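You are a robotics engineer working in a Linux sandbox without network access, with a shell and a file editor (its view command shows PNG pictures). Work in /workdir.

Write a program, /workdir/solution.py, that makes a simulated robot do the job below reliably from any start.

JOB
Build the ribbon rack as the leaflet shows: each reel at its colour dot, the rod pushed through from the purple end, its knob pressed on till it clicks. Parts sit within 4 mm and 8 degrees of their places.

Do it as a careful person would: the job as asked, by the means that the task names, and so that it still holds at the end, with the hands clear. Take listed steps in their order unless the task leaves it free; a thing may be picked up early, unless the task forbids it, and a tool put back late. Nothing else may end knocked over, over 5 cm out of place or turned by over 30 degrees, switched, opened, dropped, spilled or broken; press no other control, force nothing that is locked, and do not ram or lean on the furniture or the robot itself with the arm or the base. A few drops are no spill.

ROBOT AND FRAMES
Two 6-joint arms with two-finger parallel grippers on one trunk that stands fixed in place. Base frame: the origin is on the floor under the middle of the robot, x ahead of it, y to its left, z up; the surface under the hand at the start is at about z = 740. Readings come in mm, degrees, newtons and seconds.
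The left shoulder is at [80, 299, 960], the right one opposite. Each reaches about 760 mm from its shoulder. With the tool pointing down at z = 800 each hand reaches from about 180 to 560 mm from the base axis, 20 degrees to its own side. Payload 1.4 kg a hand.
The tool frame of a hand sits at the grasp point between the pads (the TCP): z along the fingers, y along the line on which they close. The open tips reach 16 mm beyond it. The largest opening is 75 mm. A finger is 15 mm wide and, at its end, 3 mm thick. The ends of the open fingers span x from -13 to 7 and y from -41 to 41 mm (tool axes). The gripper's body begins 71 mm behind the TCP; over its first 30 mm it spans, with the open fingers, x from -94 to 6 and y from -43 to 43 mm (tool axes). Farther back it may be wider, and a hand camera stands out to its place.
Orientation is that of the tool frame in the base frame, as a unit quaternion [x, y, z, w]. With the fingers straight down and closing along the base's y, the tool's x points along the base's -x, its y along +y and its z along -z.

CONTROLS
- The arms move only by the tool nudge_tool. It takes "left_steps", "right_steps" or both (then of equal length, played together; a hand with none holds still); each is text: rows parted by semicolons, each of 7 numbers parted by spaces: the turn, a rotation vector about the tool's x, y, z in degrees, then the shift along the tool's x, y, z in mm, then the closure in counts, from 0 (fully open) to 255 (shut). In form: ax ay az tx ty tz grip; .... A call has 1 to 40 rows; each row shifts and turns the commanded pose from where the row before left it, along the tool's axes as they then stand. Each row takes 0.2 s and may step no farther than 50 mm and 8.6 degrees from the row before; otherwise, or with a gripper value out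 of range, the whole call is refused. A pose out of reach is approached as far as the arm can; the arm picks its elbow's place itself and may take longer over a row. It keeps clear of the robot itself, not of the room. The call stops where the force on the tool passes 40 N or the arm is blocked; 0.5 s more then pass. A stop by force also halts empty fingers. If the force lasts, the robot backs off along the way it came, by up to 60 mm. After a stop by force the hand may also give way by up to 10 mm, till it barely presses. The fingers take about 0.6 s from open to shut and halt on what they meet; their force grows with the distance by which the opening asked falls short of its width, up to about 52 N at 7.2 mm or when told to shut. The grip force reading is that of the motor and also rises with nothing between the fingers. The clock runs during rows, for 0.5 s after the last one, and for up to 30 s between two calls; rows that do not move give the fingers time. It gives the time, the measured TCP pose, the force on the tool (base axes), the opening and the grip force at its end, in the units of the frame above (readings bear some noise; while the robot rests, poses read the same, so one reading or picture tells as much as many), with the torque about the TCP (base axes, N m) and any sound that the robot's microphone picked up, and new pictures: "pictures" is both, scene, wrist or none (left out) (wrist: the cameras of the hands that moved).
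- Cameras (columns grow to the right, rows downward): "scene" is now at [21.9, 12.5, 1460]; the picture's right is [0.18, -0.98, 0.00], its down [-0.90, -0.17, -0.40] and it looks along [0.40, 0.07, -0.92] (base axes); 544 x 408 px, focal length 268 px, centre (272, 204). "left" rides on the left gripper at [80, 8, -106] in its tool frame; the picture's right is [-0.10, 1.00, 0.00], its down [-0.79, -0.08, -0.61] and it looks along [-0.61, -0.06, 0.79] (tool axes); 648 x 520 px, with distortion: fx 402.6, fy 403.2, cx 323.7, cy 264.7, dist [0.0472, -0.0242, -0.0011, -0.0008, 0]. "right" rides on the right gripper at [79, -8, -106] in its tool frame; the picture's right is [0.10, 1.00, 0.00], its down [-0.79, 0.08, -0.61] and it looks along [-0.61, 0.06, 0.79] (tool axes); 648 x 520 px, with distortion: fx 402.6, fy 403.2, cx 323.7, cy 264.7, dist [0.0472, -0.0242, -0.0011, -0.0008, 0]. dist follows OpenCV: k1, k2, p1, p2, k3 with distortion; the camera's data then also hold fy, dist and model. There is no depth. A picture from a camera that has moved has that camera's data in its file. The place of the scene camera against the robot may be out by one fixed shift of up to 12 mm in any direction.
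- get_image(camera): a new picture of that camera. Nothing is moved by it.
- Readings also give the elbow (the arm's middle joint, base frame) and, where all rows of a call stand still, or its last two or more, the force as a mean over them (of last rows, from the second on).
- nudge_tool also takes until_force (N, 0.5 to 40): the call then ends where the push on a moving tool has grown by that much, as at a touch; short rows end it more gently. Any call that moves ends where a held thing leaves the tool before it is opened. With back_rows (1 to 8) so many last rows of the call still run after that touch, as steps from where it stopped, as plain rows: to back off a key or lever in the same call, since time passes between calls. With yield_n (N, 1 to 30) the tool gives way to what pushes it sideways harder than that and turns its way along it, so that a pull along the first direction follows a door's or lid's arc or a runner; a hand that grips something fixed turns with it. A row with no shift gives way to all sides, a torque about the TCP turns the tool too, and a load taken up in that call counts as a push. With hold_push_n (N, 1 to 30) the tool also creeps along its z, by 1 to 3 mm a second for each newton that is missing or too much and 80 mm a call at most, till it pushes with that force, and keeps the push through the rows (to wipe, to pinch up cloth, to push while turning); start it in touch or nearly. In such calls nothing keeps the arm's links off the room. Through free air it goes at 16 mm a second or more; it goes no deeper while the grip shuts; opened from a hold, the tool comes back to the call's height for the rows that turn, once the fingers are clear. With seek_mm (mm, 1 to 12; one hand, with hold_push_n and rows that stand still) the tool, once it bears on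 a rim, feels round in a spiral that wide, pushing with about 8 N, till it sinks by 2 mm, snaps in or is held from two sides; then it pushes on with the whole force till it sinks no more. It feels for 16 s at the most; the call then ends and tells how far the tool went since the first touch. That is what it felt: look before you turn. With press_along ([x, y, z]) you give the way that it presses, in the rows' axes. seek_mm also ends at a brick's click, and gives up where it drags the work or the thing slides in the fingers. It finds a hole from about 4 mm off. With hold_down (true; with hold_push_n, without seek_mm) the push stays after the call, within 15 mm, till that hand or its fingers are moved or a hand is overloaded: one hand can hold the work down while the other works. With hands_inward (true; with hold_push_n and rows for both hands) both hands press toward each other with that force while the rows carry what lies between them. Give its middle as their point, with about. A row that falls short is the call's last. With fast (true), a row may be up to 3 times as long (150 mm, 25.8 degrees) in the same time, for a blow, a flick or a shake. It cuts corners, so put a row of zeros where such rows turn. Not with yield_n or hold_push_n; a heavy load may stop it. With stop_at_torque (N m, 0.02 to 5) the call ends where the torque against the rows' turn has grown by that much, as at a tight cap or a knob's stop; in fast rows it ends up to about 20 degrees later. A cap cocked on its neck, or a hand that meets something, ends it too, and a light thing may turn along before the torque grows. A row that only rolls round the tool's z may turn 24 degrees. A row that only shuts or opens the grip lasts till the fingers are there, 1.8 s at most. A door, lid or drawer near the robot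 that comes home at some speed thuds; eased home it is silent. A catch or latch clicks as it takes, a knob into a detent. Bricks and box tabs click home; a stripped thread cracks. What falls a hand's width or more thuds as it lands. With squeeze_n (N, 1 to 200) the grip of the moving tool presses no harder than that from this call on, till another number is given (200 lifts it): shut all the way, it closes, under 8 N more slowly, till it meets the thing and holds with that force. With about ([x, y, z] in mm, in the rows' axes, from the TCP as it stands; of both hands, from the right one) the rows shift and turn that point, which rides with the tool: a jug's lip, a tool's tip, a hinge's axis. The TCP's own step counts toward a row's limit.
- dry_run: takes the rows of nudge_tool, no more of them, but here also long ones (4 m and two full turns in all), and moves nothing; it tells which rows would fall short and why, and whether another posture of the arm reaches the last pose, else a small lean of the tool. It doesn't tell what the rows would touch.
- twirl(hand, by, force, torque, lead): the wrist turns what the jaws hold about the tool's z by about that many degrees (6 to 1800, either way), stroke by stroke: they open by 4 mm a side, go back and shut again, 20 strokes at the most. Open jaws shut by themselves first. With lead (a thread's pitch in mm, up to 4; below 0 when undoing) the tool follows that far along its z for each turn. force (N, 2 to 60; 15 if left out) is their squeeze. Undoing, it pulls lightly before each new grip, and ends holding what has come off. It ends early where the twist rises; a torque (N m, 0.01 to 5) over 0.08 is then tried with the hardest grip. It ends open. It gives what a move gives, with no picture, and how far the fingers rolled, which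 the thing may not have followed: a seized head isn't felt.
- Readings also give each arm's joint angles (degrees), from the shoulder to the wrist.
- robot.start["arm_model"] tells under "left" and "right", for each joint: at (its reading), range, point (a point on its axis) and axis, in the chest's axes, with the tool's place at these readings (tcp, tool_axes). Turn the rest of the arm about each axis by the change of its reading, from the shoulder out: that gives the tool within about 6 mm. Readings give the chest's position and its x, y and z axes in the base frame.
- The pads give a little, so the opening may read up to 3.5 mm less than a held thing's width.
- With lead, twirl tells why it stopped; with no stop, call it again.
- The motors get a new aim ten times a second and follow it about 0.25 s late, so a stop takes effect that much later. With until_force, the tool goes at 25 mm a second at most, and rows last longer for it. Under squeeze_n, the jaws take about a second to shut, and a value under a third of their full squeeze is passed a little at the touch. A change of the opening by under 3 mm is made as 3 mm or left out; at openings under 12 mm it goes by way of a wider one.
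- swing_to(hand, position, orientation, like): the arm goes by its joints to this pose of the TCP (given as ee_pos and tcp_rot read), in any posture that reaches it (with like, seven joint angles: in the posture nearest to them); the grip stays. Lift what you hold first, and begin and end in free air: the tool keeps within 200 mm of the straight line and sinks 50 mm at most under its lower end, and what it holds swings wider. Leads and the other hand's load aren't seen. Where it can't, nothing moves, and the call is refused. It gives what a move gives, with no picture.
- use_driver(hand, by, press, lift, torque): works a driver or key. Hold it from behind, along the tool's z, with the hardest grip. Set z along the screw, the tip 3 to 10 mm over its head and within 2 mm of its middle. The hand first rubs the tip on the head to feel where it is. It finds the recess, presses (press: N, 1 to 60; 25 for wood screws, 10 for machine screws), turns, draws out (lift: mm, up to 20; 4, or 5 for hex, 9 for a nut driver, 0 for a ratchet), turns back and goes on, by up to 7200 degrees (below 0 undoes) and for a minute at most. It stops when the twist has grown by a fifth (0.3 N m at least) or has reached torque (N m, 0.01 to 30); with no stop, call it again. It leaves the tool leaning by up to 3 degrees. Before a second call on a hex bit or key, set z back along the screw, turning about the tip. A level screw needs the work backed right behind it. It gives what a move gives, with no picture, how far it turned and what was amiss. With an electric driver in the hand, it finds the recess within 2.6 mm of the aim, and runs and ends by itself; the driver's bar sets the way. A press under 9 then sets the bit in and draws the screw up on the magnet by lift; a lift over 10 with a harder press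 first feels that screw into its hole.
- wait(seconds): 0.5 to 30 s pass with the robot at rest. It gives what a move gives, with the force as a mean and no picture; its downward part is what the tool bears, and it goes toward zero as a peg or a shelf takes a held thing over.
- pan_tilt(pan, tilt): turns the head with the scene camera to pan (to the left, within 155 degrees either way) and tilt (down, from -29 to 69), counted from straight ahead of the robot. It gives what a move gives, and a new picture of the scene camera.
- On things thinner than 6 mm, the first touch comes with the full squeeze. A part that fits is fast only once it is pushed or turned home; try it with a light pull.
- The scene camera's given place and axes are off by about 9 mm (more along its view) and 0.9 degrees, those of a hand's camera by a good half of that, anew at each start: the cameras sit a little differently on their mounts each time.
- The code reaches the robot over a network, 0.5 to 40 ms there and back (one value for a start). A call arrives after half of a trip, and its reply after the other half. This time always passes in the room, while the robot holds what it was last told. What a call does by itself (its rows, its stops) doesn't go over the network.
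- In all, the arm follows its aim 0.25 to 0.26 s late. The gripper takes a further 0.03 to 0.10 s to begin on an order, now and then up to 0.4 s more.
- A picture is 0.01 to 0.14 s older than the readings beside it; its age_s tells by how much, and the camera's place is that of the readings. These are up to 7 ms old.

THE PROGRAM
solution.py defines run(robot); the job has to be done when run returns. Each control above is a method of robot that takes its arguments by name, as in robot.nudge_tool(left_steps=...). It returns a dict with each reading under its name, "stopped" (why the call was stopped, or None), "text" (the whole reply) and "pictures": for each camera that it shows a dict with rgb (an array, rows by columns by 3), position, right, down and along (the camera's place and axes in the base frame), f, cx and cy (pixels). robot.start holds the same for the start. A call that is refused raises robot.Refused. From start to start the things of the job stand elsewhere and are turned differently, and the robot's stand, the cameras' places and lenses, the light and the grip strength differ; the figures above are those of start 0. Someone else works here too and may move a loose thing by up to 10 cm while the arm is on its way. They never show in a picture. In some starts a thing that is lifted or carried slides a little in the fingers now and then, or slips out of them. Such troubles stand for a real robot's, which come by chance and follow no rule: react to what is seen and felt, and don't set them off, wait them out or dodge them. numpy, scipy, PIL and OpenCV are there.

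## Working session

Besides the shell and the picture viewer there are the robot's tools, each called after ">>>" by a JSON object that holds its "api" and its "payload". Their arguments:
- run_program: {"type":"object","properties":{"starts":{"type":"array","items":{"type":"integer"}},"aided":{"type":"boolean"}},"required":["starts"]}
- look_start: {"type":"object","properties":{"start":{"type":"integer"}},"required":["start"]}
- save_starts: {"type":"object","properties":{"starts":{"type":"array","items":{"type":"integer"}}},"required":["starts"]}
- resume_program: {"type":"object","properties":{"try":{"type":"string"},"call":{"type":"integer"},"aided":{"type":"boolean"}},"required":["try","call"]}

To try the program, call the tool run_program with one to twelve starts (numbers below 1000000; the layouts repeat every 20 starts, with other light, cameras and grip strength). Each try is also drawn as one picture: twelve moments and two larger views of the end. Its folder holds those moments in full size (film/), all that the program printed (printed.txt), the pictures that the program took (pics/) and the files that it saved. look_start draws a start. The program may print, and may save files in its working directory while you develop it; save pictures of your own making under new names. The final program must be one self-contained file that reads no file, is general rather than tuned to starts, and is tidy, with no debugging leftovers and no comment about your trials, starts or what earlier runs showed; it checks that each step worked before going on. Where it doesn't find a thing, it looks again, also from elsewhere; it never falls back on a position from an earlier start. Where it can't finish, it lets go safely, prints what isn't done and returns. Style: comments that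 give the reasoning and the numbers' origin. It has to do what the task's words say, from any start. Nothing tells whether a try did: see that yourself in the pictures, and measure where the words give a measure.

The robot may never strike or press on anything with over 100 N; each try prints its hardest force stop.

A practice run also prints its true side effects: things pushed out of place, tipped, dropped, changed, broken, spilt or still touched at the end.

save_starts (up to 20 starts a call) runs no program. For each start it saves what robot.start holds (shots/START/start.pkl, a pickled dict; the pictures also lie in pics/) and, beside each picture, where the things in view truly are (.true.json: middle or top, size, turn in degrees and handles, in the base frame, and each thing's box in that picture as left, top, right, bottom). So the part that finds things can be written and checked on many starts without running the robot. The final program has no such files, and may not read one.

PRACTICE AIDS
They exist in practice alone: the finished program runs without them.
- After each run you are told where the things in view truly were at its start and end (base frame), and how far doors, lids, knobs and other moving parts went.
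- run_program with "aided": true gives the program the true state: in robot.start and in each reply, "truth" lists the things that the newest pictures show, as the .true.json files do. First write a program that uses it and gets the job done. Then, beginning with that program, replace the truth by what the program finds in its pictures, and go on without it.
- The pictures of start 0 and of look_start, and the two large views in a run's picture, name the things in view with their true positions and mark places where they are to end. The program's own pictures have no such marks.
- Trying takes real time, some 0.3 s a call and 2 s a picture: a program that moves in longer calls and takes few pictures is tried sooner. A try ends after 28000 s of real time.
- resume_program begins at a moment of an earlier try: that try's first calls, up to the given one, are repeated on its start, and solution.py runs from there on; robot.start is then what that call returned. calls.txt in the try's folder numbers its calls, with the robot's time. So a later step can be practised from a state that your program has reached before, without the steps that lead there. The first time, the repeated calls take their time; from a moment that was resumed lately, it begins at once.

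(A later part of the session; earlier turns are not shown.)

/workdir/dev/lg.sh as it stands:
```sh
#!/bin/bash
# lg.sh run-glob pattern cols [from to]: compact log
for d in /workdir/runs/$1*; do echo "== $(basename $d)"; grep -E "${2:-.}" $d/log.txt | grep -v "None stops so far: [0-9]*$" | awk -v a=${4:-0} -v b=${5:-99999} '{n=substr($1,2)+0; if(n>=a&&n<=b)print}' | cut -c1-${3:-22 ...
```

```bash
cd /workdir; cat dev/src/6b_hands.py
```

```text
# ---------------------------------------------------------------- taking hold

# How a part is taken in the usual way: the part's pose, the tool's pose in the part's frame, what the
# fingers open by on either side, and the shift from which the camera sees the part past them.
Plan = collections.namedtuple('Plan', 'arm pose grasp spare aside')
# How a fallen part is to be had; width is what the fingers span.
Pick = collections.namedtuple('Pick', 'pose width grasp spare')

# Merits and costs count like millimetres of clearance.
HALFWAY = 50      # the cost of a set-down that needs a second turn: more than any that doesn't


def rolled(T):
    """A round part's pose, rolled about its axis so that its z is up."""
    y = T[:3, 1]
    x = unit(np.cross(y, Z) + 1e-6 * X)
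    return frame(np.array([x, np.cross(np.cross(x, y), x), np.cross(x, y)]).T, T[:3, 3])


class Chart:
    """Heights over the board, on a 2 mm grid seen from above that covers both arms' reach."""

    def __init__(self, hulls):
        self.heights = np.zeros((400, 500), np.float32)
        for hull in sorted(hulls, key=lambda hull: hull[:, 2].max()):
            corners = np.c_[self.cells(hull)[::-1]].astype(np.int32)
            cv2.fillConvexPoly(self.heights, cv2.convexHull(corners), float(hull[:, 2].max() - BOARD_Z))

    @staticmethod
    def cells(P):
        return np.round(P[:, 0] / 2).astype(int).clip(0, 399), np.round(P[:, 1] / 2 + 250).astype(int).clip(0, 499)

    @staticmethod
    def points():
        x, y = np.mgrid[0:800:2, -500:500:2]
        return np.stack([x, y, np.full(x.shape, BOARD_Z)], -1)

    @staticmethod
    def depth_in(cells):
        """How many mm each of these cells lies from their border."""
        return 2 * cv2.distanceTransform(cells.astype(np.uint8), cv2.DIST_L2, 3)

    def clearance(self, P):
        return (P[:, 2] - BOARD_Z - self.heights[self.cells(P)]).min()


def plain_mat(views, base):
    """The cells of a chart that these views show as bare mat. The holders have the mat's colour,
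    and give themselves away by their edges: steps of a tenth, where grain makes a third of that."""
    points = Chart.points()
    near = norm(points - base[:3, 3]) < 180
    seen, marked = np.zeros((2, *near.shape), bool)
    for view in views:
        uv = view.project(np.eye(4), points)
        shown = view.shows(uv) & (view.pose[2, 3] - BOARD_Z > .5 * norm(points - view.pose[:3, 3]))
        colour = cv2.GaussianBlur(view.sample(uv), (0, 0), .8)
        greenish = shown & near & (redness(colour) < .05)
        if greenish.any():
            step = cv2.morphologyEx(light(colour), cv2.MORPH_GRADIENT, np.ones((3, 3), np.uint8))
            mat = np.median(colour[greenish], 0)
            inner = cv2.erode(shown.astype(np.uint8), np.ones((7, 7), np.uint8)) > 0
            marked |= inner & ((step > .1) | (hue_step(colour, mat) > .08))
            seen |= inner
    return seen & ~marked


def pinches(part):
    """The ways to hold a part, as its pose, the width held and the tool's pose in its frame.
    The middle of the pads lies 9 mm beyond the TCP."""
    kind, pad = part.kind, shift(0, 0, -9)
    if kind.round:
        poses = [rolled(part.pose) @ turn(roll * Y) for roll in range(0, 360, 15)]
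        faces = [(z, 0) for z in (8, 20) if kind in REELS.values()]
        edges = [(np.ptp(kind.hulls[0][:, 0]), 0 * Y, 0)]
        if kind is ROD:
            edges = [(kind.width, ROD_GRIP * Y, 0)] + [(8, y * Y, 0) for y in (-25, 15, 55)]
    else:
        poses = [part.pose]
        faces = [(z, spin) for z in (0, 12, 24) for spin in range(0, 360, 5)]
        edges = [(46, 0 * Z, 0), (54, 13 * Z, 90)]      # across the shoulders, or lengthwise; its sides would slip
    grasps = [(kind.width, shift(z * Z) @ turn(spin * Y) @ hand_down(yaw) @ pad)
              for z, spin in faces for yaw in (0, 180)]
    grasps += [(width, shift(at) @ turn(spin * Y) @ turn(lean * X) @ hand_down(yaw) @ pad)
               for width, at, spin in edges for lean in np.arange(-147.5, 150, 5) for yaw in (90, -90)]
    return [(pose, width, grasp) for pose in poses for width, grasp in grasps]


def set_downs(kind):
    """The attitudes in which a part may be let go, with their costs. Most are a little off the one
    that it is taken from, and it rocks into that: by their shapes, a plate from up to 32 degrees, a reel
    from 22 and the knob from 45. The costly ones are halfway stops, from which a second turn gets it there."""
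    yaws, flat = range(-180, 180, 15), [(HALFWAY, 90 * X), (HALFWAY, -90 * X)]
    if kind is ROD:
        tilts, yaws = [(0, -2.4 * X)], (0, 15, -15)
    elif kind is KNOB:
        tilts, yaws = [(abs(a) / 4, a * X) for a in (0, 15, -15, 28, -28)] + flat, (0, 30, -30)
    elif kind.round:
        tilts = [(abs(a) / 2, a * X) for a in (0, 8, -8)] + flat
    else:
        tilts = [(abs(a) / 3, a * Y) for a in range(-24, 25, 6)]
    out = [(cost + 4 * abs(np.sin(np.radians(yaw))), turn(yaw * Z) @ turn(tilt))
           for cost, tilt in tilts for yaw in yaws]
    if not kind.round:      # with its top to one side, where the wrist leans best
        out += [(HALFWAY, turn(yaw * Z) @ turn(ON_SIDE * s * Y)) for yaw in (90, -90) for s in (1, -1)]
        out += [(HALFWAY + 5, turn(yaw * Z) @ turn(90 * s * X)) for yaw in (90, -90) for s in (1, -1)]
    return out


def on_mat(kind, attitude, spot):
    """The pose in which a part of this attitude touches the mat, with its middle over the spot."""
    part = Part(kind, frame(attitude[:3, :3]))
    return shift(*(spot - part.middle())[:2], BOARD_Z - part.bottom()) @ part.pose


class Hands(Cell):
    """Picks parts up, and first sets right those that have fallen.
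    A planner gives the Plan for a part as it lies, or None if it can't be taken so."""

    def place(self, part):
        return self.base @ part.pose if part in self.built else part.pose

    def holder(self):
        return next((arm for arm in self.arms if arm.part is not None), None)

    def refine(self, arm, part):
        """Looks at a part from just over it, where the arm's error is that of the grasp."""
        sights, fits = [(arm.look(), part.kind.seen(part.pose)[0])], []
        spread = 5, 5, 3, .3, .01 if part.kind.round else .5, 3
        for yaw in 0, -5, 5:
            if not any(fit.share > .85 for fit in fits):
                guess = best_shift(sights, part.pose @ turn(yaw * Z), (8, .8), (8, .8), (6, 2))
                fits.append(Fit(sights, guess, spread, (6, 3, 2), part.pose))
        fit = max(fits, key=lambda fit: fit.count)
        log('  refine', part.kind.name, six(inv(part.pose) @ fit.pose), fit.count, round(fit.share, 2))
        if fit.share < .5 or fit.count < 20:
            raise Trouble(f'the {part.kind.name} is not where it was')
        part.pose = fit.pose

    def grip(self, arm, part, grasp, spare, width, short=2.5):
        """Goes down around the part and shuts. It may end short mm too high; a finger that has
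        landed on even the thinnest part ends 5 mm too high."""
        kind, pose = part.kind, self.place(part)
        T = pose @ grasp
        over = shift(24 * unit(Z - T[:3, 1] * T[2, 1])) @ T      # the tips are 16 mm long
        arm.move(over, step=15)
        arm.settle(over, within=(1.5, 3, 1.5), tries=2)
        arm.move(T, step=8)
        for _ in range(4):
            arm.settle(T, within=(1.2, 1.2, 1.5), tries=10)
            if abs(gap(T, arm.pose())[2]) > short:
                log('  short', gap(T, arm.pose()), arm.read('wrist_force'))
                raise Trouble(f'the fingers do not get down around the {kind.name}')
            if gap(arm.pose(), T)[2] > 2.5:
                arm.relax()
            arm.set_opening(0)
            if arm.width() < width + 2:
                break
            log('  wide', arm.width(), six(inv(pose) @ arm.pose()), arm.read('wrist_force'))
            arm.set_opening(width + 2 * spare)     # they have met the rails that it lies between
            T = shift(0, 0, 1.5) @ T
        # Shut, the fingers have the part midway between them and square to them.
        off, across = six(grasp @ inv(arm.pose()) @ pose), grasp[:3, 1]
        log('  took', kind.name, arm.width(), off)
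        if not .8 * width - 1 < arm.width() < width + 2:      # the pads give, so the opening reads low
            raise Trouble(f'the fingers did not get the {kind.name}')
        arm.part, arm.span = part, arm.width()
        arm.grip = inv(grasp) @ shift(off[:3] - across * (off[:3] @ across)) @ turn(across * (off[3:] @ across))

    def take(self, part, plan):
        """Picks a part up, from the board or from the rack."""
        arm = plan.arm
        self.make_room(arm, self.place(part)[:3, 3])
        arm.set_opening(part.kind.width + 2 * plan.spare)
        self.travel(arm, self.place(part) @ shift(plan.aside) @ plan.grasp)
        if part in self.built:
            self.see_base(arm)
        else:
            self.refine(arm, part)
        self.grip(arm, part, plan.grasp, plan.spare, part.kind.width)
        if part in self.built:
            self.built.remove(part)
            part.pose = self.base @ part.pose
        arm.move(shift(0, 0, 20) @ arm.pose(), step=5)      # slowly, till the tab is out of its slot

    def with_room(self, kind, plans):
        """The first of these plans that keeps the hand off the board and the rack."""
        chart = Chart(self.rack())
        for plan in filter(None, plans):
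            hand = np.vstack(plan.arm.points_at(kind.width + 2 * plan.spare))
            if chart.clearance(apply(plan.pose @ plan.grasp, hand)) > 0:
                return plan
        return None

    def fetch(self, kind, planner, arm=None):
        """Finds and takes a part of this kind, and gives the arm that then holds it."""
        for _ in range(4):
            part = self.find(kind, arm)
            plan = planner(part)
            if plan and not self.awkward:
                part.pose = plan.pose
                self.take(part, plan)
            else:
                self.awkward = False
                self.set_right(part, planner, arm)
            for hand in self.arms:
                if hand.part is not None and hand.part.kind is kind:
                    self.astray, self.left.failed, self.right.failed = False, [], []
                    return hand
        raise Trouble(f'the {kind.name} can not be set right')

    # -- parts that have fallen

    def open_mat(self, arm, part):
        """A chart of all that stands about the part, and a few spots of bare mat where this arm works well."""
        views = [self.survey(apply(self.base, [x, y * arm.sign, -BASE_HEIGHT])) for y in (0, 240) for x in (-85, 90)]
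        plain = plain_mat([view for view in views if view], self.base)
        chart, points = Chart(self.rack() + self.neighbours(part)), Chart.points()
        apart = Chart.depth_in(Chart(part.hulls()).heights == 0)
        # Beyond the part and its shadow, what isn't bare mat is at least a holder, 16 mm high.
        chart.heights = np.maximum(chart.heights, 18 * (~plain & (apart > 28)))
        # Some 45 mm beyond the mat's far edge the leaflet rises, leaning back by 1 in 4.
        ahead = points[..., 0] - self.base[0, 3]
        edge = ahead[(plain.sum(1) < 20) & (ahead[:, 0] > 150), 0].min(initial=250)
        chart.heights = np.maximum(chart.heights, 4 * (ahead - edge - 45))
        # A part needs 28 mm all round, and an arm leans its hand most freely some 380 mm from its shoulder.
        bare = Chart.depth_in(plain & (chart.heights == 0))
        merit = np.minimum(bare, 50) - .1 * abs(norm((points - arm.points[0])[..., :2]) - 380) - .02 * apart
        merit[bare < 28] = -np.inf
        spots = []
        while len(spots) < 6 and merit.max() > -np.inf:
            spots.append(points.reshape(-1, 3)[merit.argmax()])
            merit[norm(points - spots[-1]) < 60] = -np.inf
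        log('  spots', [spot[:2] - self.base[:2, 3].round() for spot in spots])
        return chart, spots

    def gets_to(self, arm, T):
        """False near a pose that has failed. Within 280 mm, the robot is asked if its body is in the way."""
        if any(norm(gap(T, failed)) < 20 for failed in arm.failed):
            return False
        with contextlib.suppress(OutOfReach):
            way = [self.aloft(arm, shift(T[:3, 3] * [0, 1, 0] + 330 * X) @ hand_down()), self.aloft(arm, T), T]
            if T[0, 3] > 280 or self.allows({arm: arm.lead(arm.plan(way, 30))}):
                return True
        arm.failed.append(T)
        return False

    def picks(self, arm, part, chart):
        """The picks that the hand has room for, with their merits. The fingers point down within
        60 degrees, close within 49 of level, and may stay up to 10 mm high to keep off the board."""
        hand, floor = functools.cache(arm.points_at), max(BOARD_Z, part.bottom() - 3) + .5
        for pose, width, grasp in pinches(part):
            T = pose @ grasp
            if T[2, 2] > -.5 or abs(T[2, 1]) > .75:
                continue
            for spare in 8, 3:
                tips, rest = hand(width + 2 * spare)
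                raised = shift(0, 0, max(0, floor - apply(T, tips)[:, 2].min())) @ T
                clear = chart.clearance(apply(raised, rest))
                if (raised[2, 3] < T[2, 3] + 10 and clear > 1 and chart.clearance(apply(raised, tips)) > 0
                        and arm.room(raised) > 3):
                    merit = min(clear, 10) + spare / 2 - 10 * abs(T[2, 1]) - 8 * T[2, 2]
                    yield merit, Pick(pose, width, inv(pose) @ raised, spare)
                    break

    def meeting(self, giver, held, usual):
        """A pose of the part, 150 mm over the board, at which each hand comes from its own side; or None."""
        taker, grasp, before = usual.arm, usual.grasp, shift(1.6 * np.array(usual.aside)) @ usual.grasp
        level = frame(Rotation.align_vectors([-Z], [unit(held[:3, 2] + grasp[:3, 2])])[0].as_matrix())
        sites = [shift(x, 0, BOARD_Z + 150) @ turn(-pitch * Y) @ turn(yaw * Z) @ level
                 for x, pitch in ((340, 0), (400, 10), (430, 35)) for yaw in range(0, 360, 15)]
        rooms = [(min(giver.room(T @ held), taker.room(T @ grasp), taker.room(T @ before)), T)
                 for T in sites if (T @ grasp)[1, 2] * giver.sign > .4]
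        room, site = max(rooms, key=lambda each: each[0], default=(0, None))
        return site if room > 10 else None

    def plan_pass(self, arm, part, chart, planner):
        """The best pick that stays 5 mm clear of the other hand's usual grasp, where the two hands
        meet, and the plan of that grasp; or None. Rod and knob have no room for two hands."""
        kind, taker = part.kind, self.other(arm)
        usual = planner(Part(kind, shift(self.base[:3, 3] * [1, 1, 0] + 170 * taker.sign * Y) @ kind.rests[0]))
        if kind in (ROD, KNOB) or not usual or usual.arm is arm:
            return None
        solids = [ConvexHull(apply(T, piece)).equations for T in (usual.grasp, shift(usual.aside) @ usual.grasp)
                  for piece in taker.pieces_at(kind.width + 2 * usual.spare)]
        for _, pick in sorted(self.picks(arm, part, chart), key=lambda each: -each[0]):
            for flip in turn(0 * Z), turn(180 * Z):
                held = flip @ pick.grasp
                hand = apply(held, np.vstack(arm.points_at(pick.width + 8)))
                if all((hand @ solid[:, :3].T + solid[:, 3]).max(1).min() > 5 for solid in solids):
                    site = self.meeting(arm, held, usual)
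                    if site is not None and self.gets_to(arm, pick.pose @ pick.grasp):
                        log('  pass', arm.side, pick.width, pick.spare, six(site), (pick.pose @ pick.grasp)[:3, 2])
                        return pick._replace(pose=pick.pose @ flip, grasp=held), site, usual
        return None

    def pass_on(self, arm, site, usual):
        """Holds the part out at the site, where the other hand looks at it and takes it in its usual grasp."""
        taker, upright, grasp, spare, aside = usual
        self.swing(arm, site @ inv(arm.grip))
        part = Part(arm.part.kind, arm.pose() @ arm.grip)
        taker.set_opening(part.kind.width + 2 * spare)
        self.travel(taker, part.pose @ shift(1.6 * np.array(aside)) @ grasp)
        taker.way_out = taker.pose()
        taker.move(part.pose @ shift(aside) @ grasp, step=12)
        with contextlib.suppress(Trouble):      # where the giver hides it, the readings will do, to about 2 mm
            self.refine(taker, part)
        self.grip(taker, part, grasp, spare, part.kind.width)
        taker.way_out, part.pose, self.astray = None, upright, False
        self.let_go(arm, 4)
        arm.move(arm.pose() @ shift(0, 0, -60), step=10)
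        self.park(arm)
        arm.set_opening(FULL_OPENING)

    def plan_turn(self, arm, part, chart, spots, planner, dearest=np.inf):
        """The best pick and the pose to let the part go in, such that it can then be taken, at once
        or after a second turn; or None."""
        kind, points = part.kind, filled(part.kind.hulls)
        goals = [(cost + n, on_mat(kind, T, spot)) for cost, T in set_downs(kind) for n, spot in enumerate(spots)]
        goals = [(cost, goal) for cost, goal in goals if cost < dearest and chart.clearance(apply(goal, points)) > -1]

        @functools.cache
        def leads_on(n):
            cost, goal = goals[n]
            if cost >= HALFWAY:
                return (self.plan_pass(arm, Part(kind, goal), chart, planner)
                        or self.plan_turn(arm, Part(kind, goal), chart, spots, planner, HALFWAY))
            return planner(Part(kind, shift(goal[:3, 3]) @ turn(np.degrees(np.arctan2(-goal[0, 1], goal[1, 1])) * Z)))

        options = []
        for merit, pick in self.picks(arm, part, chart):
            hand = np.vstack(arm.points_at(pick.width + 8))
            for n, (cost, goal) in enumerate(goals):
                T = goal @ pick.grasp
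                # At a halfway stop the tips may touch down first; the part then sinks the last 6 mm.
                if T[2, 2] < -.5 and (clear := chart.clearance(apply(T, hand))) > -6 * (cost >= HALFWAY):
                    options.append((merit + min(clear, 8) - 8 * T[2, 2] - cost, n, pick, max(0, -clear)))
        options.sort(key=lambda option: -option[0])
        # Reach takes long to reckon, so of the direct ways only the best 1500 are tried.
        for _, n, pick, up in options[:1500] + [each for each in options[1500:] if goals[each[1]][0] >= HALFWAY]:
            goal = shift(0, 0, up) @ goals[n][1]
            T = goal @ pick.grasp
            if (arm.room(T) > 3 and arm.room(self.raised(arm, T)) > 3 and leads_on(n)
                    and self.gets_to(arm, pick.pose @ pick.grasp) and self.gets_to(arm, T)):
                log('  turn', arm.side, round(goals[n][0], 1), pick.width, pick.spare, six(inv(self.base) @ goal), (pick.pose @ pick.grasp)[:3, 2], T[:3, 2])
                return pick, goal
        return None

    def swing(self, arm, T):
        """Travels by way of the upright hand, so that the wrist never turns the long way round."""
        self.travel(arm, self.aloft(arm, shift((arm.pose() + T)[:3, 3] / 2 * [1, 1, 0]) @ hand_down()))
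        self.travel(arm, T)

    def set_down(self, arm, goal, above=5):
        """Lowers the held part on to the mat from above mm over its goal, till it is felt to stand."""
        T, part = goal @ inv(arm.grip), arm.part
        self.swing(arm, shift(0, 0, above + 8) @ T)
        arm.settle(shift(0, 0, above) @ T, within=(3, 2, 1.2))
        free = arm.read('wrist_force')[2]
        for height in range(above - 3, -8, -3):
            arm.move(shift(0, 0, height) @ T, pressing=True)
            log('  down', height, gap(arm.pose(), T), arm.read('wrist_force'))
            if arm.read('wrist_force')[2] > max(free, 0) + 2:      # about what a step of 3 mm brings in touch
                break
        self.let_go(arm, 4)
        arm.move(shift(0, 0, 45) @ arm.pose(), step=8)
        arm.set_opening(FULL_OPENING)
        self.swing(arm, self.aloft(arm, shift(goal[:3, 3]) @ hand_down()))
        part.pose, self.lost_at, self.astray = goal, goal[:3, 3], True
        self.loose.append(part)

    def set_right(self, part, planner, first=None):
        """Takes a part that lies amiss in whatever way it can be had. Then hands it over, or else sets it
        down on bare mat."""
        first = first or self.nearer(part.middle())
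        for arm in first, self.other(first):
            chart, spots = self.open_mat(arm, part)
            self.park(self.other(arm))
            passing = self.plan_pass(arm, part, chart, planner)
            option = passing or self.plan_turn(arm, part, chart, spots, planner)
            if option:
                (part.pose, width, grasp, spare), *then = option
                arm.set_opening(width + 2 * spare)
                arm.failed.append(part.pose @ grasp)       # unless it gets past the grip
                self.swing(arm, shift(0, 0, 35) @ part.pose @ grasp)
                self.grip(arm, part, grasp, spare, width, short=4.5)
                arm.failed.pop()
                self.astray = True      # in this grasp it is of no use
                arm.move(shift(0, 0, 20) @ arm.pose(), step=5)
                (self.pass_on if passing else self.set_down)(arm, *then)
                return
        raise Trouble(f'the {part.kind.name} lies where no hand gets at it')

    def lay_down(self, arm):
        """Sets the held part on bare mat the way up that it was taken, to be looked at anew.
        It may have slid in the fingers, so the mat is felt for from 12 mm higher than usual."""
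        chart, spots = self.open_mat(arm, arm.part)
        for goal in (on_mat(arm.part.kind, arm.part.pose, spot) for spot in spots):
            T = goal @ inv(arm.grip)
            points = np.vstack([*arm.points_at(arm.width() + 8), filled(arm.load())])
            if arm.room(T) > 3 and chart.clearance(apply(T, points)) > -2:
                self.park(self.other(arm))
                self.set_down(arm, goal, 17)
                return
```

```bash
cd /workdir; dev/lg.sh 036_start357 "." 170 621 900 | head -120; ls runs/036_start357 runs/036_start357/film | head -40
```

```text
== 036_start357
[621] base [0.52 -0.16 0.2 -0.01 -0.1 0.01] 142 1.0
[621] home [-0.23 0.28 1.74 0.06 -0.01 0.03] [1.7 1. 3.1]
[626] base [-0.4 -0.49 0.59 -0.11 0.01 0.1] 171 1.0
[626] left divider [-0.04 -0.34 0.16 -0.51 -0. 0.13] 56 0.72
[626] REEL purple
[635] guess purple reel 0.83 [89, 57] [274.71 270.05 773.28 0. 0.09 -179.13]
[635] guess purple reel 0.29 [33, 19] [276.47 260.57 757.99 66.14 -74.33 -74.6]
[635] guess purple reel 0.84 [88, 60] [275.59 270.48 774.96 0. 0.12 -178.94]
[635] tumbled purple reel 0.93 0.79 [87, 52] [274.69 270.34 773.79 -0.27 8.32 0.94]
[635] tumbled purple reel 0.93 0.8 [88, 53] [274.69 270.33 773.78 15.18 -0.18 -178.39]
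[635] tumbled purple reel 0.93 0.8 [87, 54] [274.68 270.34 773.81 -0.27 7.97 0.97]
[635] tumbled purple reel 0.93 0.8 [88, 53] [274.68 270.34 773.8 20.66 -0.12 -177.84]
[635] tumbled purple reel 0.93 0.8 [88, 53] [274.69 270.35 773.81 -12.05 -0.36 -178.65]
[635] tumbled purple reel 0.92 0.8 [87, 53] [274.69 270.34 773.8 -0.22 4.94 0.91]
[635] found purple reel [-67. 181.29 12.92 -0.12 -0.48 179.46]
[639] refine purple reel [0.96 -0.19 -1.06 -0.07 0. 0.21] 69 0.82
[642] took purple reel 21.6 [0.36 -0.99 0.69 -0.01 -0.23 -0.05]
[647] grip purple reel [-0.45 -0.07 -0.64 0.02 -0. 0.02] 39 0.74 39
[652] base [1.33 0.6 1.3 0.13 0.06 -0.33] 166 0.99
[654] base [-0.78 -0.67 -0.25 -0.13 0.15 -0.04] 164 0.99
[656] aimed (0, 0) [-0.45 0.29 0.] 5.0 [-0.27 -0.08 0.03] [-0.6 -0.2 -0.2]
[657] tap [-1.73 1.47 -6.92] [0.3 0. 0.6]
[659] base [0.02 -0.87 -0.6 -0.03 0.07 0.07] 138 1.0
[659] home [0.22 -0.28 1.7 -0.01 -0.11 -0.04] [1.8 0.3 6.3]
[664] base [-0.25 -0.09 1.15 0.03 -0.1 -0.08] 166 1.0
[664] left purple reel [-0.39 -0.08 0.19 0.22 -0. 0.] 59 0.76
[664] REEL blue
[670] guess blue reel 0.77 [81, 54] [375.45 374.03 774.09 0. 0.87 -178.66]
[670] guess blue reel 0.3 [28, 26] [376.97 364.3 757.64 38.73 -102.16 -101.23]
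[670] guess blue reel 0.75 [79, 52] [377.26 374.57 774.99 0. 0.21 -178.81]
[670] tumbled blue reel 0.93 0.75 [79, 53] [375.52 374.65 775.36 0.35 9.09 1.25]
[670] tumbled blue reel 0.93 0.76 [80, 54] [375.52 374.66 775.39 -16.93 0.56 -177.95]
[670] tumbled blue reel 0.93 0.77 [81, 54] [375.52 374.66 775.4 0.33 12.04 1.26]
[670] tumbled blue reel 0.93 0.76 [80, 54] [375.51 374.65 775.36 10.2 0.8 -178.52]
[670] tumbled blue reel 0.93 0.76 [79, 54] [375.51 374.65 775.36 18.02 0.88 -177.92]
[670] tumbled blue reel 0.93 0.76 [80, 54] [375.5 374.64 775.3 0.31 10.5 1.25]
[670] found blue reel [34.57 283.48 13.34 0.58 1.39 -179.93]
[674] refine blue reel [1.44 -0.99 -1.44 -0.03 -0. -0.31] 70 0.85
[683] took blue reel 21.7 [0.16 0.06 1.12 0.17 0.05 -0.2]
[688] grip blue reel [0.44 -0.06 0.59 0.03 -0. 0.01] 34 0.64 34
[693] base [0.78 1.15 1.21 0.17 -0.22 -0.08] 167 1.0
[696] base [-0.35 0.03 -0.72 0.05 -0. 0.12] 161 0.99
[699] aimed (0, 0) [0.03 -0.58 0.] 5.1 [-0.22 -0.45 -0.18] [0.5 0.2 -0.9]
[700] tap [-2.77 1.27 -8.96] [-0.9 -0.2 0.4]
[702] base [0.35 -0.01 -0.47 0.07 -0.05 -0.1] 149 1.0
[702] home [-1.61 -0.13 3.46 0.1 0.26 -0.02] [-0.3 0.3 6.8]
[707] base [-0.66 -0.45 1.41 0.01 -0.04 -0.11] 161 0.99
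[707] left blue reel [-0.45 -0.09 -0.12 0.06 0. -0.16] 60 0.77
[707] REEL green
[713] guess green reel 0.78 [79, 58] [270.89 372.02 775.55 -0.03 0.9 -178.64]
[713] guess green reel 0.26 [24, 24] [273.03 361.98 758.6 79.43 -49.85 -48.04]
[713] guess green reel 0.79 [76, 62] [273.74 372.14 774.94 0. 0.04 -178.93]
[713] tumbled green reel 0.93 0.73 [76, 52] [270.92 372.42 776.43 18.74 1.31 -177.96]
[713] tumbled green reel 0.93 0.74 [77, 53] [270.91 372.41 776.4 0.66 7.69 1.16]
[713] tumbled green reel 0.93 0.72 [75, 51] [270.92 372.38 776.34 15.25 1.27 -178.37]
[713] tumbled green reel 0.93 0.73 [76, 53] [270.91 372.42 776.42 0.71 3.8 1.12]
[713] tumbled green reel 0.93 0.73 [76, 52] [270.91 372.38 776.33 -10.52 1.02 -178.6]
[713] tumbled green reel 0.93 0.73 [77, 52] [270.91 372.41 776.4 0.68 8.26 1.15]
[713] found green reel [-69.9 282.31 11.59 -0.15 0.13 179.75]
[717] refine green reel [2.02 -0.52 -1.84 0.03 -0. -0.08] 64 0.8
[721] took green reel 21.7 [0.67 0.48 -0.26 0.08 -0.19 -0.12]
[726] grip green reel [-0.32 0.02 0.15 0.01 0. -0.03] 44 0.8 44
[731] base [0.4 0.16 1.23 0.01 -0.06 0.02] 155 1.0
[733] base [-0.77 -0.08 -0.49 -0.05 0.1 -0.02] 154 0.99
[745] aimed (0, 0) [-0.46 0.1 0.] 4.9 [-0.04 0.01 0.16] [0.5 -0.3 -0.3]
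[746] tap [-3.28 1.97 -7.87] [0.2 -0.6 0.]
[748] base [0.11 -0.32 -0.23 -0.02 -0.01 0.02] 151 1.0
[748] home [1.83 -0.86 -2. -0.46 -0.65 -0.08] [1.5 -0.6 7.]
[753] base [-3.02 4.27 1.01 -0.14 0.05 0.1] 152 1.0
[753] left green reel [-0.43 0.05 -0.58 0.06 -0. -0.18] 23 0.29
[756] base [-2.33 4.62 0.59 -0.06 0.02 0.3] 156 0.98
[756] left green reel [0.16 1.66 -0.68 -0.26 -0. 0.02] 67 0.86
[756] REEL yellow
[762] guess yellow reel 0.9 [82, 73] [377.38 324.12 774.04 0. 0.23 -179.32]
[762] guess yellow reel 0.27 [29, 20] [378.81 314.68 757.54 72.5 -63.9 -64.31]
[762] guess yellow reel 0.88 [83, 69] [378.19 323.56 775.79 0. 0.22 -179.24]
[762] found yellow reel [34.82 232.02 11.51 -0.19 -0.37 179.61]
[766] refine yellow reel [0.4 -1.05 -1.5 -0.07 0. 0.02] 77 0.97
[770] took yellow reel 21.7 [0.08 0.49 0.78 -0.04 -0.14 0.]
[775] grip yellow reel [0.85 -0.1 -5.66 0.03 -0. 0.03] 55 0.96 SLID 29
[781] base [-2.06 5.18 1.15 0.05 -0.03 0.15] 151 1.0
[784] base [0.26 0.46 -0.19 0.05 -0.07 -0.01] 151 0.99
[785] aimed (0, 0) [-0.43 0.21 0.] 5.7 [-0.03 0.05 0.35] [-0.6 -0.4 0.3]
[786] tap [2.83 -1.5 1.68] [1. 0.6 3.5]
[788] base [-0.52 -0.84 0.18 -0.14 0.06 0.07] 151 0.99
[790] aimed (0, -1) [0.35 -1.07 0.] 4.8 [-0.34 0.16 0.14] [1.1 -0.1 0.1]
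[791] tap [2.09 -1.95 1.4] [-0.1 0.4 4.2]
[793] base [0.23 0.13 -0.21 0.02 0.01 -0.01] 152 1.0
[796] aimed (0, 1) [-0.49 1.14 0.] 5.6 [0.34 0.13 0.05] [-0.1 0.3 -0.8]
[797] tap [0.55 0.56 1.86] [1.3 1. 3.6]
[799] base [-0.37 -0.28 0.44 -0.05 0.06 0.04] 150 1.0
[800] aimed (0, 0) [-0.04 0.04 0.] 4.6 [0.62 0.47 0.54] [0.2 0.4 -0.1]
[801] tap [0.81 -0.36 0.95] [0.1 0.7 3.2]
[803] base [0.14 -0.37 0.14 -0.07 -0.03 -0.01] 149 0.99
[809] aimed (0, -2) [-0.43 -2.22 0.] 3.8 [-0.14 0.75 -0.82] [-0.6 -0.4 0.1]
[810] tap [-0.47 -2.06 0.63] [-0.7 0.8 5.1]
[812] base [0.14 1.07 -0.23 0.18 -0.08 -0.02] 150 0.99
[824] aimed (0, 2) [0.89 0.91 0.] 3.4 [1.18 0.57 -0.55] [0.1 0.4 -0.3]
[825] tap [1.12 0.86 1.09] [0.3 0.2 3.5]
[827] TROUBLE the yellow reel does not go in
[834] base [1.43 -1.76 -0.56 -0.25 -0.18 -0.07] 149 0.96
[834] REEL yellow
[837] grip yellow reel [0.2 -0.07 -0.3 0.02 -0. 0.03] 50 0.88 50
[842] base [-1.31 2.3 0.16 0.26 0.06 0.04] 155 1.0
[845] base [-0.34 -0.92 -0.3 -0.09 0.13 0.11] 152 1.0
[857] aimed (0, 0) [0.49 0.09 0.] 3.4 [-0.24 -0.65 -0.02] [-1.5 0.8 -0.3]
[858] tap [1.47 -0.48 1.24] [-0.1 -0.5 4.7]
[860] base [0.47 0.51 0.88 0.1 -0.03 -0.05] 150 0.99
[863] aimed (0, -1) [-0.11 -1.47 0.] 5.6 [-0.83 -0.62 -0.66] [0.1 0.9 -0.9]
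[864] tap [0.32 -1.63 0.17] [-1. -0.3 6.5]
[866] base [0.39 0.04 -0.18 0.04 -0.06 -0.07] 152 0.99
[869] aimed (0, 1) [-0.07 1.2 0.] 4.5 [0.01 -0.47 -0.03] [0.2 0.2 -0.4]
[870] tap [0.16 1.15 0.54] [-0.9 -0.3 4.]
[872] base [-0.94 -0.78 -0.02 -0.13 0.11 -0.] 151 0.98
[874] aimed (0, 0) [-0.34 0.49 0.] 4.7 [-0.29 -0.04 -0.18] [-0.6 0.2 -0.4]
[875] tap [0.05 0.28 0.95] [-0.3 0.6 3.6]
[877] base [0.49 0.7 -0. 0.1 -0.04 0.02] 151 0.99
[884] aimed (0, -2) [0.28 -1.62 0.] 4.8 [-0.34 0.32 0.66] [0.3 0.5 0.1]
[885] tap [-0.14 -1.31 0.89] [-1.7 0.4 3.5]
runs/036_start357:
calls.txt
film
film.png
joints.pkl
log.txt
pics
printed.txt
solution.py
states.pkl
views.pkl

runs/036_start357/film:
00_0s.png
01_51s.png
02_96s.png
03_152s.png
04_244s.png
05_379s.png
06_529s.png
07_732s.png
08_906s.png
09_1116s.png
10_1304s.png
11_1550s.png
```

```bash
cd /workdir; cat dev/src/6_cell.py; sed -n 285,335p dev/src/7_job.py
```

```text
# ---------------------------------------------------------------- the work cell

# How far the base may seem to have moved between two looks: what is left of the arm's error.
ANY_SIDE = (5, 5, 3, .6, .6, 1.5)
END_ON = (3, 1, 2, .5, .5, 1)     # from beyond an end, where y can hardly be seen


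class Cell:
    """Both arms, and what is known of the things before them."""

    def __init__(self, robot):
        self.robot, self.reading = robot, dict(robot.start)
        self.arms = self.left, self.right = Arm(self, 'left'), Arm(self, 'right')
        self.base = None             # the rack's base, where it was last seen
        self.built = []              # parts on the rack, with their poses in the base's frame
        self.unchecked = []          # those of them that have not been seen there yet
        self.loose = []              # parts that were seen lying about
        self.lost_at = np.zeros(3)   # where a search begins
        self.astray = False          # whether a part has slipped and lies about
        self.awkward = False         # whether the part at hand is to be moved to bare mat first
        self.clicked = False

    def note(self, reply):
        self.reading.update(reply)
        self.clicked |= 'click' in reply['text'] or 'snap' in reply['text']
        return reply

    def other(self, arm):
        return self.left if arm is self.right else self.right

    def nearer(self, point):
        return self.left if point[1] > 0 else self.right

    def play(self, aims, pressing=False):
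        """Plays the joint aims of one or both arms, 40 rows a call. pressing tells that a hand may be
        in touch, so that its joints' lag says nothing of their friction."""
        for i in range(0, max(map(len, aims.values())), 40):
            some = {arm: path[i:i + 40] for arm, path in aims.items()}
            before = {arm: arm.motors() for arm in some}
            steps = {f'{arm.side}_steps': arm.rows(path) for arm, path in some.items()}
            try:
                reply = self.note(self.robot.nudge_tool(**steps, pictures='none'))
            except self.robot.Refused as refusal:
                raise Trouble(str(refusal)) from None
            short = re.search(r'out of reach.*?row (\d+)', reply['text'])
            for arm, path in some.items():
                last_run = ([arm.aim] + path)[int(short[1]) - 1] if short else None
                arm.played(before[arm], path, not (reply['stopped'] or short), pressing)
                if short and pressing and not reply['stopped']:     # unlike a stop, that leaves the push on
                    arm.aim = last_run
            if reply['stopped'] or short:
                raise Trouble(reply['stopped']) if reply['stopped'] else OutOfReach(arm)

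    def allows(self, aims):
        """Whether the robot would play these aims; it keeps its arms off itself and each other."""
        steps = {f'{arm.side}_steps': arm.rows(path[::-1 - len(path) // 40][::-1]) for arm, path in aims.items()}
        try:
            return 'short' not in self.robot.dry_run(**steps)['text']
        except self.robot.Refused:
            return False

    # -- getting about

    def clear_height(self):
        """16 mm over all that stands on the board, as the arms may sag by 10 mm on their way.
        Plates top out at 58 mm, and reels at 54 mm over the base."""
        reels = any(part.kind.round for part in self.built)
        return BOARD_Z + 16 + (BASE_HEIGHT + 54 if reels else 58)

    def raised(self, arm, T):
        return shift(0, 0, max(0, self.clear_height() - arm.lowest(T))) @ T

    def aloft(self, arm, T):
        """T at a clear height; far out, the arm gets so high only with the hand pitched forward."""
        poses = [self.raised(arm, shift(T[:3, 3]) @ turn(-pitch * Y) @ frame(T[:3, :3])) for pitch in range(0, 25, 5)]
        return next((pose for pose in poses if arm.room(pose) > 2), poses[0])

    def rise(self, arm):
        if arm.lowest(arm.pose()) < self.clear_height() - 3:
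            arm.move(self.aloft(arm, arm.pose()), step=15)

    def travel(self, arm, T):
        """Up, across and down to T. Close to the robot, the way has to bow forward round the shoulder."""
        self.rise(arm)
        up, over = arm.pose(), self.aloft(arm, T)
        for bow in 0, 40, 90:
            way = [self.aloft(arm, shift(4 * s * (1 - s) * bow * X) @ between(up, over, s)) for s in (.25, .5, .75, 1)]
            with contextlib.suppress(OutOfReach):
                if self.allows({arm: arm.lead(arm.plan(way, 30))}):
                    break
        else:
            raise OutOfReach(arm)
        arm.move(*way)
        if norm(gap(over, T)) > 3:
            arm.move(T, step=12)

    def let_go(self, arm, spare):
        """Opens by spare on either side, once the hand no longer presses."""
        arm.part = None
        arm.relax()
        arm.set_opening(arm.span + 2 * spare + .6)

    def step_back(self, arm):
        """Lets go of the rod's head or the knob, and draws off from that end of the rack."""
        self.let_go(arm, 6)
        arm.move(shift(0, 10 * arm.sign, 30) @ arm.pose(), step=8)
        arm.set_opening(FULL_OPENING)

    def park(self, arm):
        """Beside its own shoulder, where the other arm has the whole board to itself."""
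        if arm.part in self.built:
            self.step_back(arm)
        T = shift(270, 400 * arm.sign, 940) @ hand_down()
        if norm(gap(T, arm.pose())) > 30:
            self.travel(arm, T)

    def make_room(self, arm, point):
        """Parks the other arm, unless that holds the rod and stays 250 mm from the point."""
        other = self.other(arm)
        holds_rod = other.part is not None and other.part.kind is ROD
        if not holds_rod or other.part in self.built and abs(point[1] - other.pose()[1, 3]) < 250:
            self.park(other)

    def least_pitch(self, arm, poses, most, room=5):
        """The least pitch, forward before backward, at which the arm reaches all of poses(pitch), or None."""
        for pitch in *range(0, most + 1, 5), *range(-5, -41, -5):
            if all(arm.room(T) > room for T in poses(pitch)):
                return pitch
        return None

    def view_from(self, arm, target, yaw, lean, distance, below=23.):
        """A view of the target, with the hand turned by yaw to its own side; None if it can't get there."""
        def pose(pitch):
            aspect = hand_down(-arm.sign * yaw, lean, pitch)
            return self.raised(arm, arm.viewpoint(target, aspect, distance, below))
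        least = self.least_pitch(arm, lambda pitch: [pose(pitch)], 45, 8)
        for pitch in [] if least is None else [least, least - 20, least - 35]:      # back from the robot's body
            with contextlib.suppress(OutOfReach):
                if arm.room(pose(pitch)) > 8:
                    self.travel(arm, pose(pitch))
                    return arm.look()
        return None

    # -- the base as the common reference

    def get_ready(self):
        """Finds the cameras' mounts, the base, and the arms' offsets."""
        for arm in self.arms:
            if arm.find_mount(self.robot.start['pictures'][arm.side]) < .5:
                raise Trouble(f'the {arm.side} camera does not make out its fingers')
        T = self.search_base(self.left, bare_base)
        self.base = shift(T[0, 3], T[1, 3], BOARD_Z + BASE_HEIGHT) @ turn(angles(T)[2] * Z)
        for arm in self.arms:
            self.calibrate(arm)
        self.recentre()

    def search_base(self, arm, finder):
        """The base's pose, by finder. The spots lie half a view apart and cover what both arms reach."""
        spots = [np.array([x, y, BOARD_Z]) for y in (0, 220, -220) for x in (370, 520, 230)]
        for spot in spots if self.base is None else [self.base[:3, 3]] + spots:
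            self.make_room(arm, spot + 150 * arm.sign * Y)
            view = self.view_from(arm, spot, 0 if self.base is None else 50, 0, 380)
            T = view and finder(view)
            if T is not None:
                return T
        raise Trouble('the base is nowhere to be seen')

    def calibrate(self, arm):
        """Looks at the base from all sides that the arm will work from. Each sight gives six numbers
        for the nine unknowns, so four leave enough to spare."""
        self.park(self.other(arm))
        sights = []
        for yaw, lean, y, distance in ((10, 15, 0, 360), (-15, 25, 30, 270), (45, 5, -30, 300), (85, 20, 0, 280),
                                       (75, 40, 30, 390), (30, 30, 20, 240), (0, 5, -40, 230)):
            view = self.view_from(arm, apply(self.base, -arm.sign * y * Y), yaw, lean, distance)
            seen = view and bare_base(view)
            if seen is not None:
                sights.append((arm.q(), self.base @ inv(seen) @ arm.pose()))
                arm.learn(sights)
                arm.balance(view, seen)
        if len(sights) < 4:
            raise Trouble(f'the {arm.side} camera does not make out the base')
        log('cal', len(sights), arm.offsets, arm.moved, arm.gains)

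    def recentre(self):
        """So far the frame is that of the first rough sight of the base. The shoulders stand within
        a few millimetres of where the model has them, which sets it right."""
        told = np.array([arm.points[0] for arm in self.arms]) * [1, 1, 0]
        seen = told + [arm.moved * [1, 1, 0] for arm in self.arms]
        yaw = np.degrees(np.cross(unit(seen[0] - seen[1]), unit(told[0] - told[1]))[2])
        change = shift(told.mean(0)) @ turn(yaw * Z) @ shift(-seen.mean(0))
        self.base = change @ self.base
        for arm in self.arms:
            arm.offsets = arm.offsets + np.eye(6)[0] * yaw * arm.axes[0, 2]
            arm.moved = apply(change, arm.points[0] + arm.moved) - arm.points[0]

    def base_in(self, view, spread=ANY_SIDE):
        """The base's pose as this view has it, or None. Seen from beyond an end, the rack hides
        most of its base, and the end plate there helps out."""
        view = view.without([apply(arm.pose(), hull) for arm in self.arms for hull in arm.load()])
        hidden = [hull for part in self.built for hull in part.hulls()]
        near = [(view, placed(END_PLATE.in_slot, part.pose)) for part in self.built
                if part.kind is END_PLATE and view.eye(self.base)[1] / part.pose[1, 3] > 1.8]

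        def fit(prior):
            T = prior
            for reaches in (10, 5), (3, 2):
                last = Fit([(view.without(hidden, T), base_shape)] + near, T, spread, reaches, prior)
                T = last.pose
            return last

        best = fit(self.base)
        if best.share < .8:
            whole = [(view.without(hidden, self.base), base_shape)] + near
            guesses = best_shift(whole, self.base, (16, 1), (16, 1), (0, 1)), *bases_from_dots(view)
            best = max([best] + [fit(T) for T in guesses], key=lambda f: f.count)
        log('   base', six(inv(self.base) @ best.pose), best.count, round(best.share, 2))
        # A steeply pitched camera has only the far edge and an end in view; then nearly all has to fit.
        return best.pose if best.count > 12 and best.share > (.55 if best.count > 30 else .8) else None

    def see_base(self, arm, spread=ANY_SIDE):
        """Takes the base from this hand's camera, so that what is left of the arm's error drops out.
        That error stays under 15 mm; more means that the base has been moved."""
        view = arm.look()
        base = self.base_in(view, spread)
        if base is None or norm(gap(base, self.base)) > 15:
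            raise Trouble('the base is not where it was')
        self.base = base
        return view

    # -- the loose parts

    def rack(self):
        return [apply(self.base, hull) for hull in BASE_HULLS + [h for part in self.built for h in part.hulls()]]

    def neighbours(self, part):
        """The hulls of the other loose parts; what was noted within 35 mm is the part itself."""
        return [hull for other in self.loose if norm(other.middle() - part.middle()) > 35 for hull in other.hulls()]

    def survey(self, spot):
        """Notes the parts around a spot, from a height that shows 180 x 500 mm below the fingers."""
        arm = self.nearer(spot)
        self.make_room(arm, spot)
        view = self.view_from(arm, spot, 0, 0, 345, 18)
        if view is None:
            return None
        view = view.without([apply(arm.pose(), hull) for hull in arm.load()])
        kinds = [kind for kind in KINDS if not kind.round or all(part.kind is not kind for part in self.built)]
        for parts in sightings(view, kinds, self.rack()):
            log('  saw', [part.kind.name for part in parts], six(inv(self.base) @ parts[0].pose))
            self.loose = [old for old in self.loose if norm(old.middle() - parts[0].middle()) > 20]
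            self.loose += {part.kind: part for part in reversed(parts)}.values()
        return view

    def inspect(self, arm, part):
        """The part as close views from different sides have it, or None if it isn't lying there.
        Two views will do if neither the rack nor a finger gets in their way."""
        self.make_room(arm, part.middle())
        clear, hidden = [], []
        for yaw in 75, 0, 40, -30, -60:
            view = len(clear) < 2 and self.view_from(arm, part.middle(), yaw, 8, 330 if part.kind is ROD else 240, 21)
            if view:
                shown = view.without(self.rack()).shows(view.project(np.eye(4), np.vstack(part.hulls())))
                (clear if shown.mean() > .85 else hidden).append(view)
        found = make_out(clear + hidden, part, self.rack(), self.neighbours(part))
        on_rack = [apply(self.base, built.middle()) for built in self.built if built.kind is part.kind]
        return found if found and all(norm(found.middle() - middle) > 8 for middle in on_rack) else None

    def find(self, kind, arm=None):
        """A loose part of this kind. Of several, one that has gone astray comes first, and else the
        nearest, as the hand's camera has to pass over it to get at the others. If it is not where it was
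        seen, the board is searched, and once more from other spots, as something may have hidden it."""
        def turn_of(part):
            return norm(part.middle() - self.lost_at) if self.astray else part.pose[0, 3]

        spots = []      # about the base, less than a view apart
        for xs, ys in ((-50, 90), (-240, 0, 240)), ((-120, 20, 140), (-320, -120, 120, 320)):
            spots += sorted((apply(self.base, [x, y, -BASE_HEIGHT]) for x in xs for y in ys),
                            key=lambda spot: norm(spot - self.lost_at))
        for spot in [None] + spots:
            if spot is not None:
                self.survey(spot)
            for seen in sorted((part for part in self.loose if part.kind is kind), key=turn_of):
                self.loose.remove(seen)
                part = self.inspect(arm or self.nearer(seen.middle()), seen)
                self.lost_at = (part or seen).middle()
                if part is not None:
                    log('found', kind.name, six(inv(self.base) @ part.pose))
                    self.loose = [old for old in self.loose if norm(old.middle() - part.middle()) > 20]
                    return part
        raise Trouble(f'the {kind.name} is nowhere to be seen')

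        return goal(pitch)

    def watch_rack(self):
        """The left camera's view along the rack, from beyond the red end. From this low, the rod's end
        will stand before the end plate."""
        view = self.view_from(self.left, apply(self.base, [0, 40, 20]), 60, 18, 330, 30)
        if view is None:
            raise OutOfReach(self.left)
        self.stood = self.base_in(view)
        return view

    def follow_base(self):
        """About 4 N push the whole rack along. The left camera stands still, and sees that best."""
        view = self.left.look()
        stands = self.base_in(view)
        if stands is not None:
            self.base = self.base if self.stood is None else stands @ inv(self.stood) @ self.base
            self.stood = stands
        return view

    def enter_rod(self, arm, goal):
        """Gets the rod's end into the purple end plate, whose hole leaves it 1.6 mm all round."""
        entry = SLOT_Y[5] - END_PLATE.width / 2 - STUB_TIP - ROD_HOME

        def tool(y, x=0, z=0):
            return self.base @ shift(x, entry + y, z) @ goal @ inv(arm.grip)

        def look_at_rod():      # it turns about the middle of its head, and does so whenever its end is stubbed
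            self.check_grip(arm, [arm.look()], -93 * Y)
            return apply(arm.grip, STUB_TIP * Y)

        self.travel(arm, tool(-30))
        self.watch_rack()
        point = look_at_rod()
        arm.way_out = tool(-20)
        for dx, dz in [(0, 0), (0, 0), (0, 1.5), (0, -1.5), (1.5, 0), (-1.5, 0)] * 2:
            for _ in range(2):
                self.see_base(arm, END_ON)
                arm.settle(tool(-10, dx, dz), point, self.base[:3, 1], (.6, 2, .7), 8)
            log('  aimed', six(inv(self.base @ shift(0, entry, 0) @ goal @ shift(0, STUB_TIP, 0)) @ arm.pose() @ arm.grip @ shift(0, STUB_TIP, 0)))
            for y in 3, 16:
                arm.steer(tool(y, dx, dz), point, self.base[:3, 1], (.6, 2, 1.5), 3, True)
                log('  in', self.on_rack(arm, goal) - [0, entry, 0, 0, 0, 0], arm.read('wrist_force'))
            self.follow_base()
            self.see_base(arm, END_ON)
            log('  entered', self.on_rack(arm, goal) - [0, entry, 0, 0, 0, 0])
            if self.on_rack(arm, goal)[1] > entry + 10:
                return
            arm.move(tool(-14), step=5)
            point = look_at_rod()
        raise Trouble('the rod does not go in')
```

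```bash
cd /workdir; python dev/v.py 036_start357 3 0.8 707 731 733 748 753 756; sed -n 731,756p runs/036_start357/calls.txt | cut -c1-220
```

```text
731 928.0 s get_image
732 929.5 s nudge_tool
733 929.5 s get_image
734 930.6 s nudge_tool
735 931.5 s nudge_tool
736 932.4 s nudge_tool
737 933.4 s nudge_tool
738 934.3 s nudge_tool
739 935.2 s nudge_tool
740 936.2 s nudge_tool
741 937.1 s nudge_tool
742 938.0 s nudge_tool
743 939.0 s nudge_tool
744 939.9 s nudge_tool
745 940.8 s nudge_tool
746 942.2 s nudge_tool
747 945.0 s nudge_tool
748 945.0 s get_image
749 945.8 s nudge_tool
750 946.9 s nudge_tool
751 948.5 s nudge_tool
752 949.8 s nudge_tool
753 949.8 s get_image
754 950.1 s dry_run
755 951.6 s nudge_tool
756 951.6 s get_image
```

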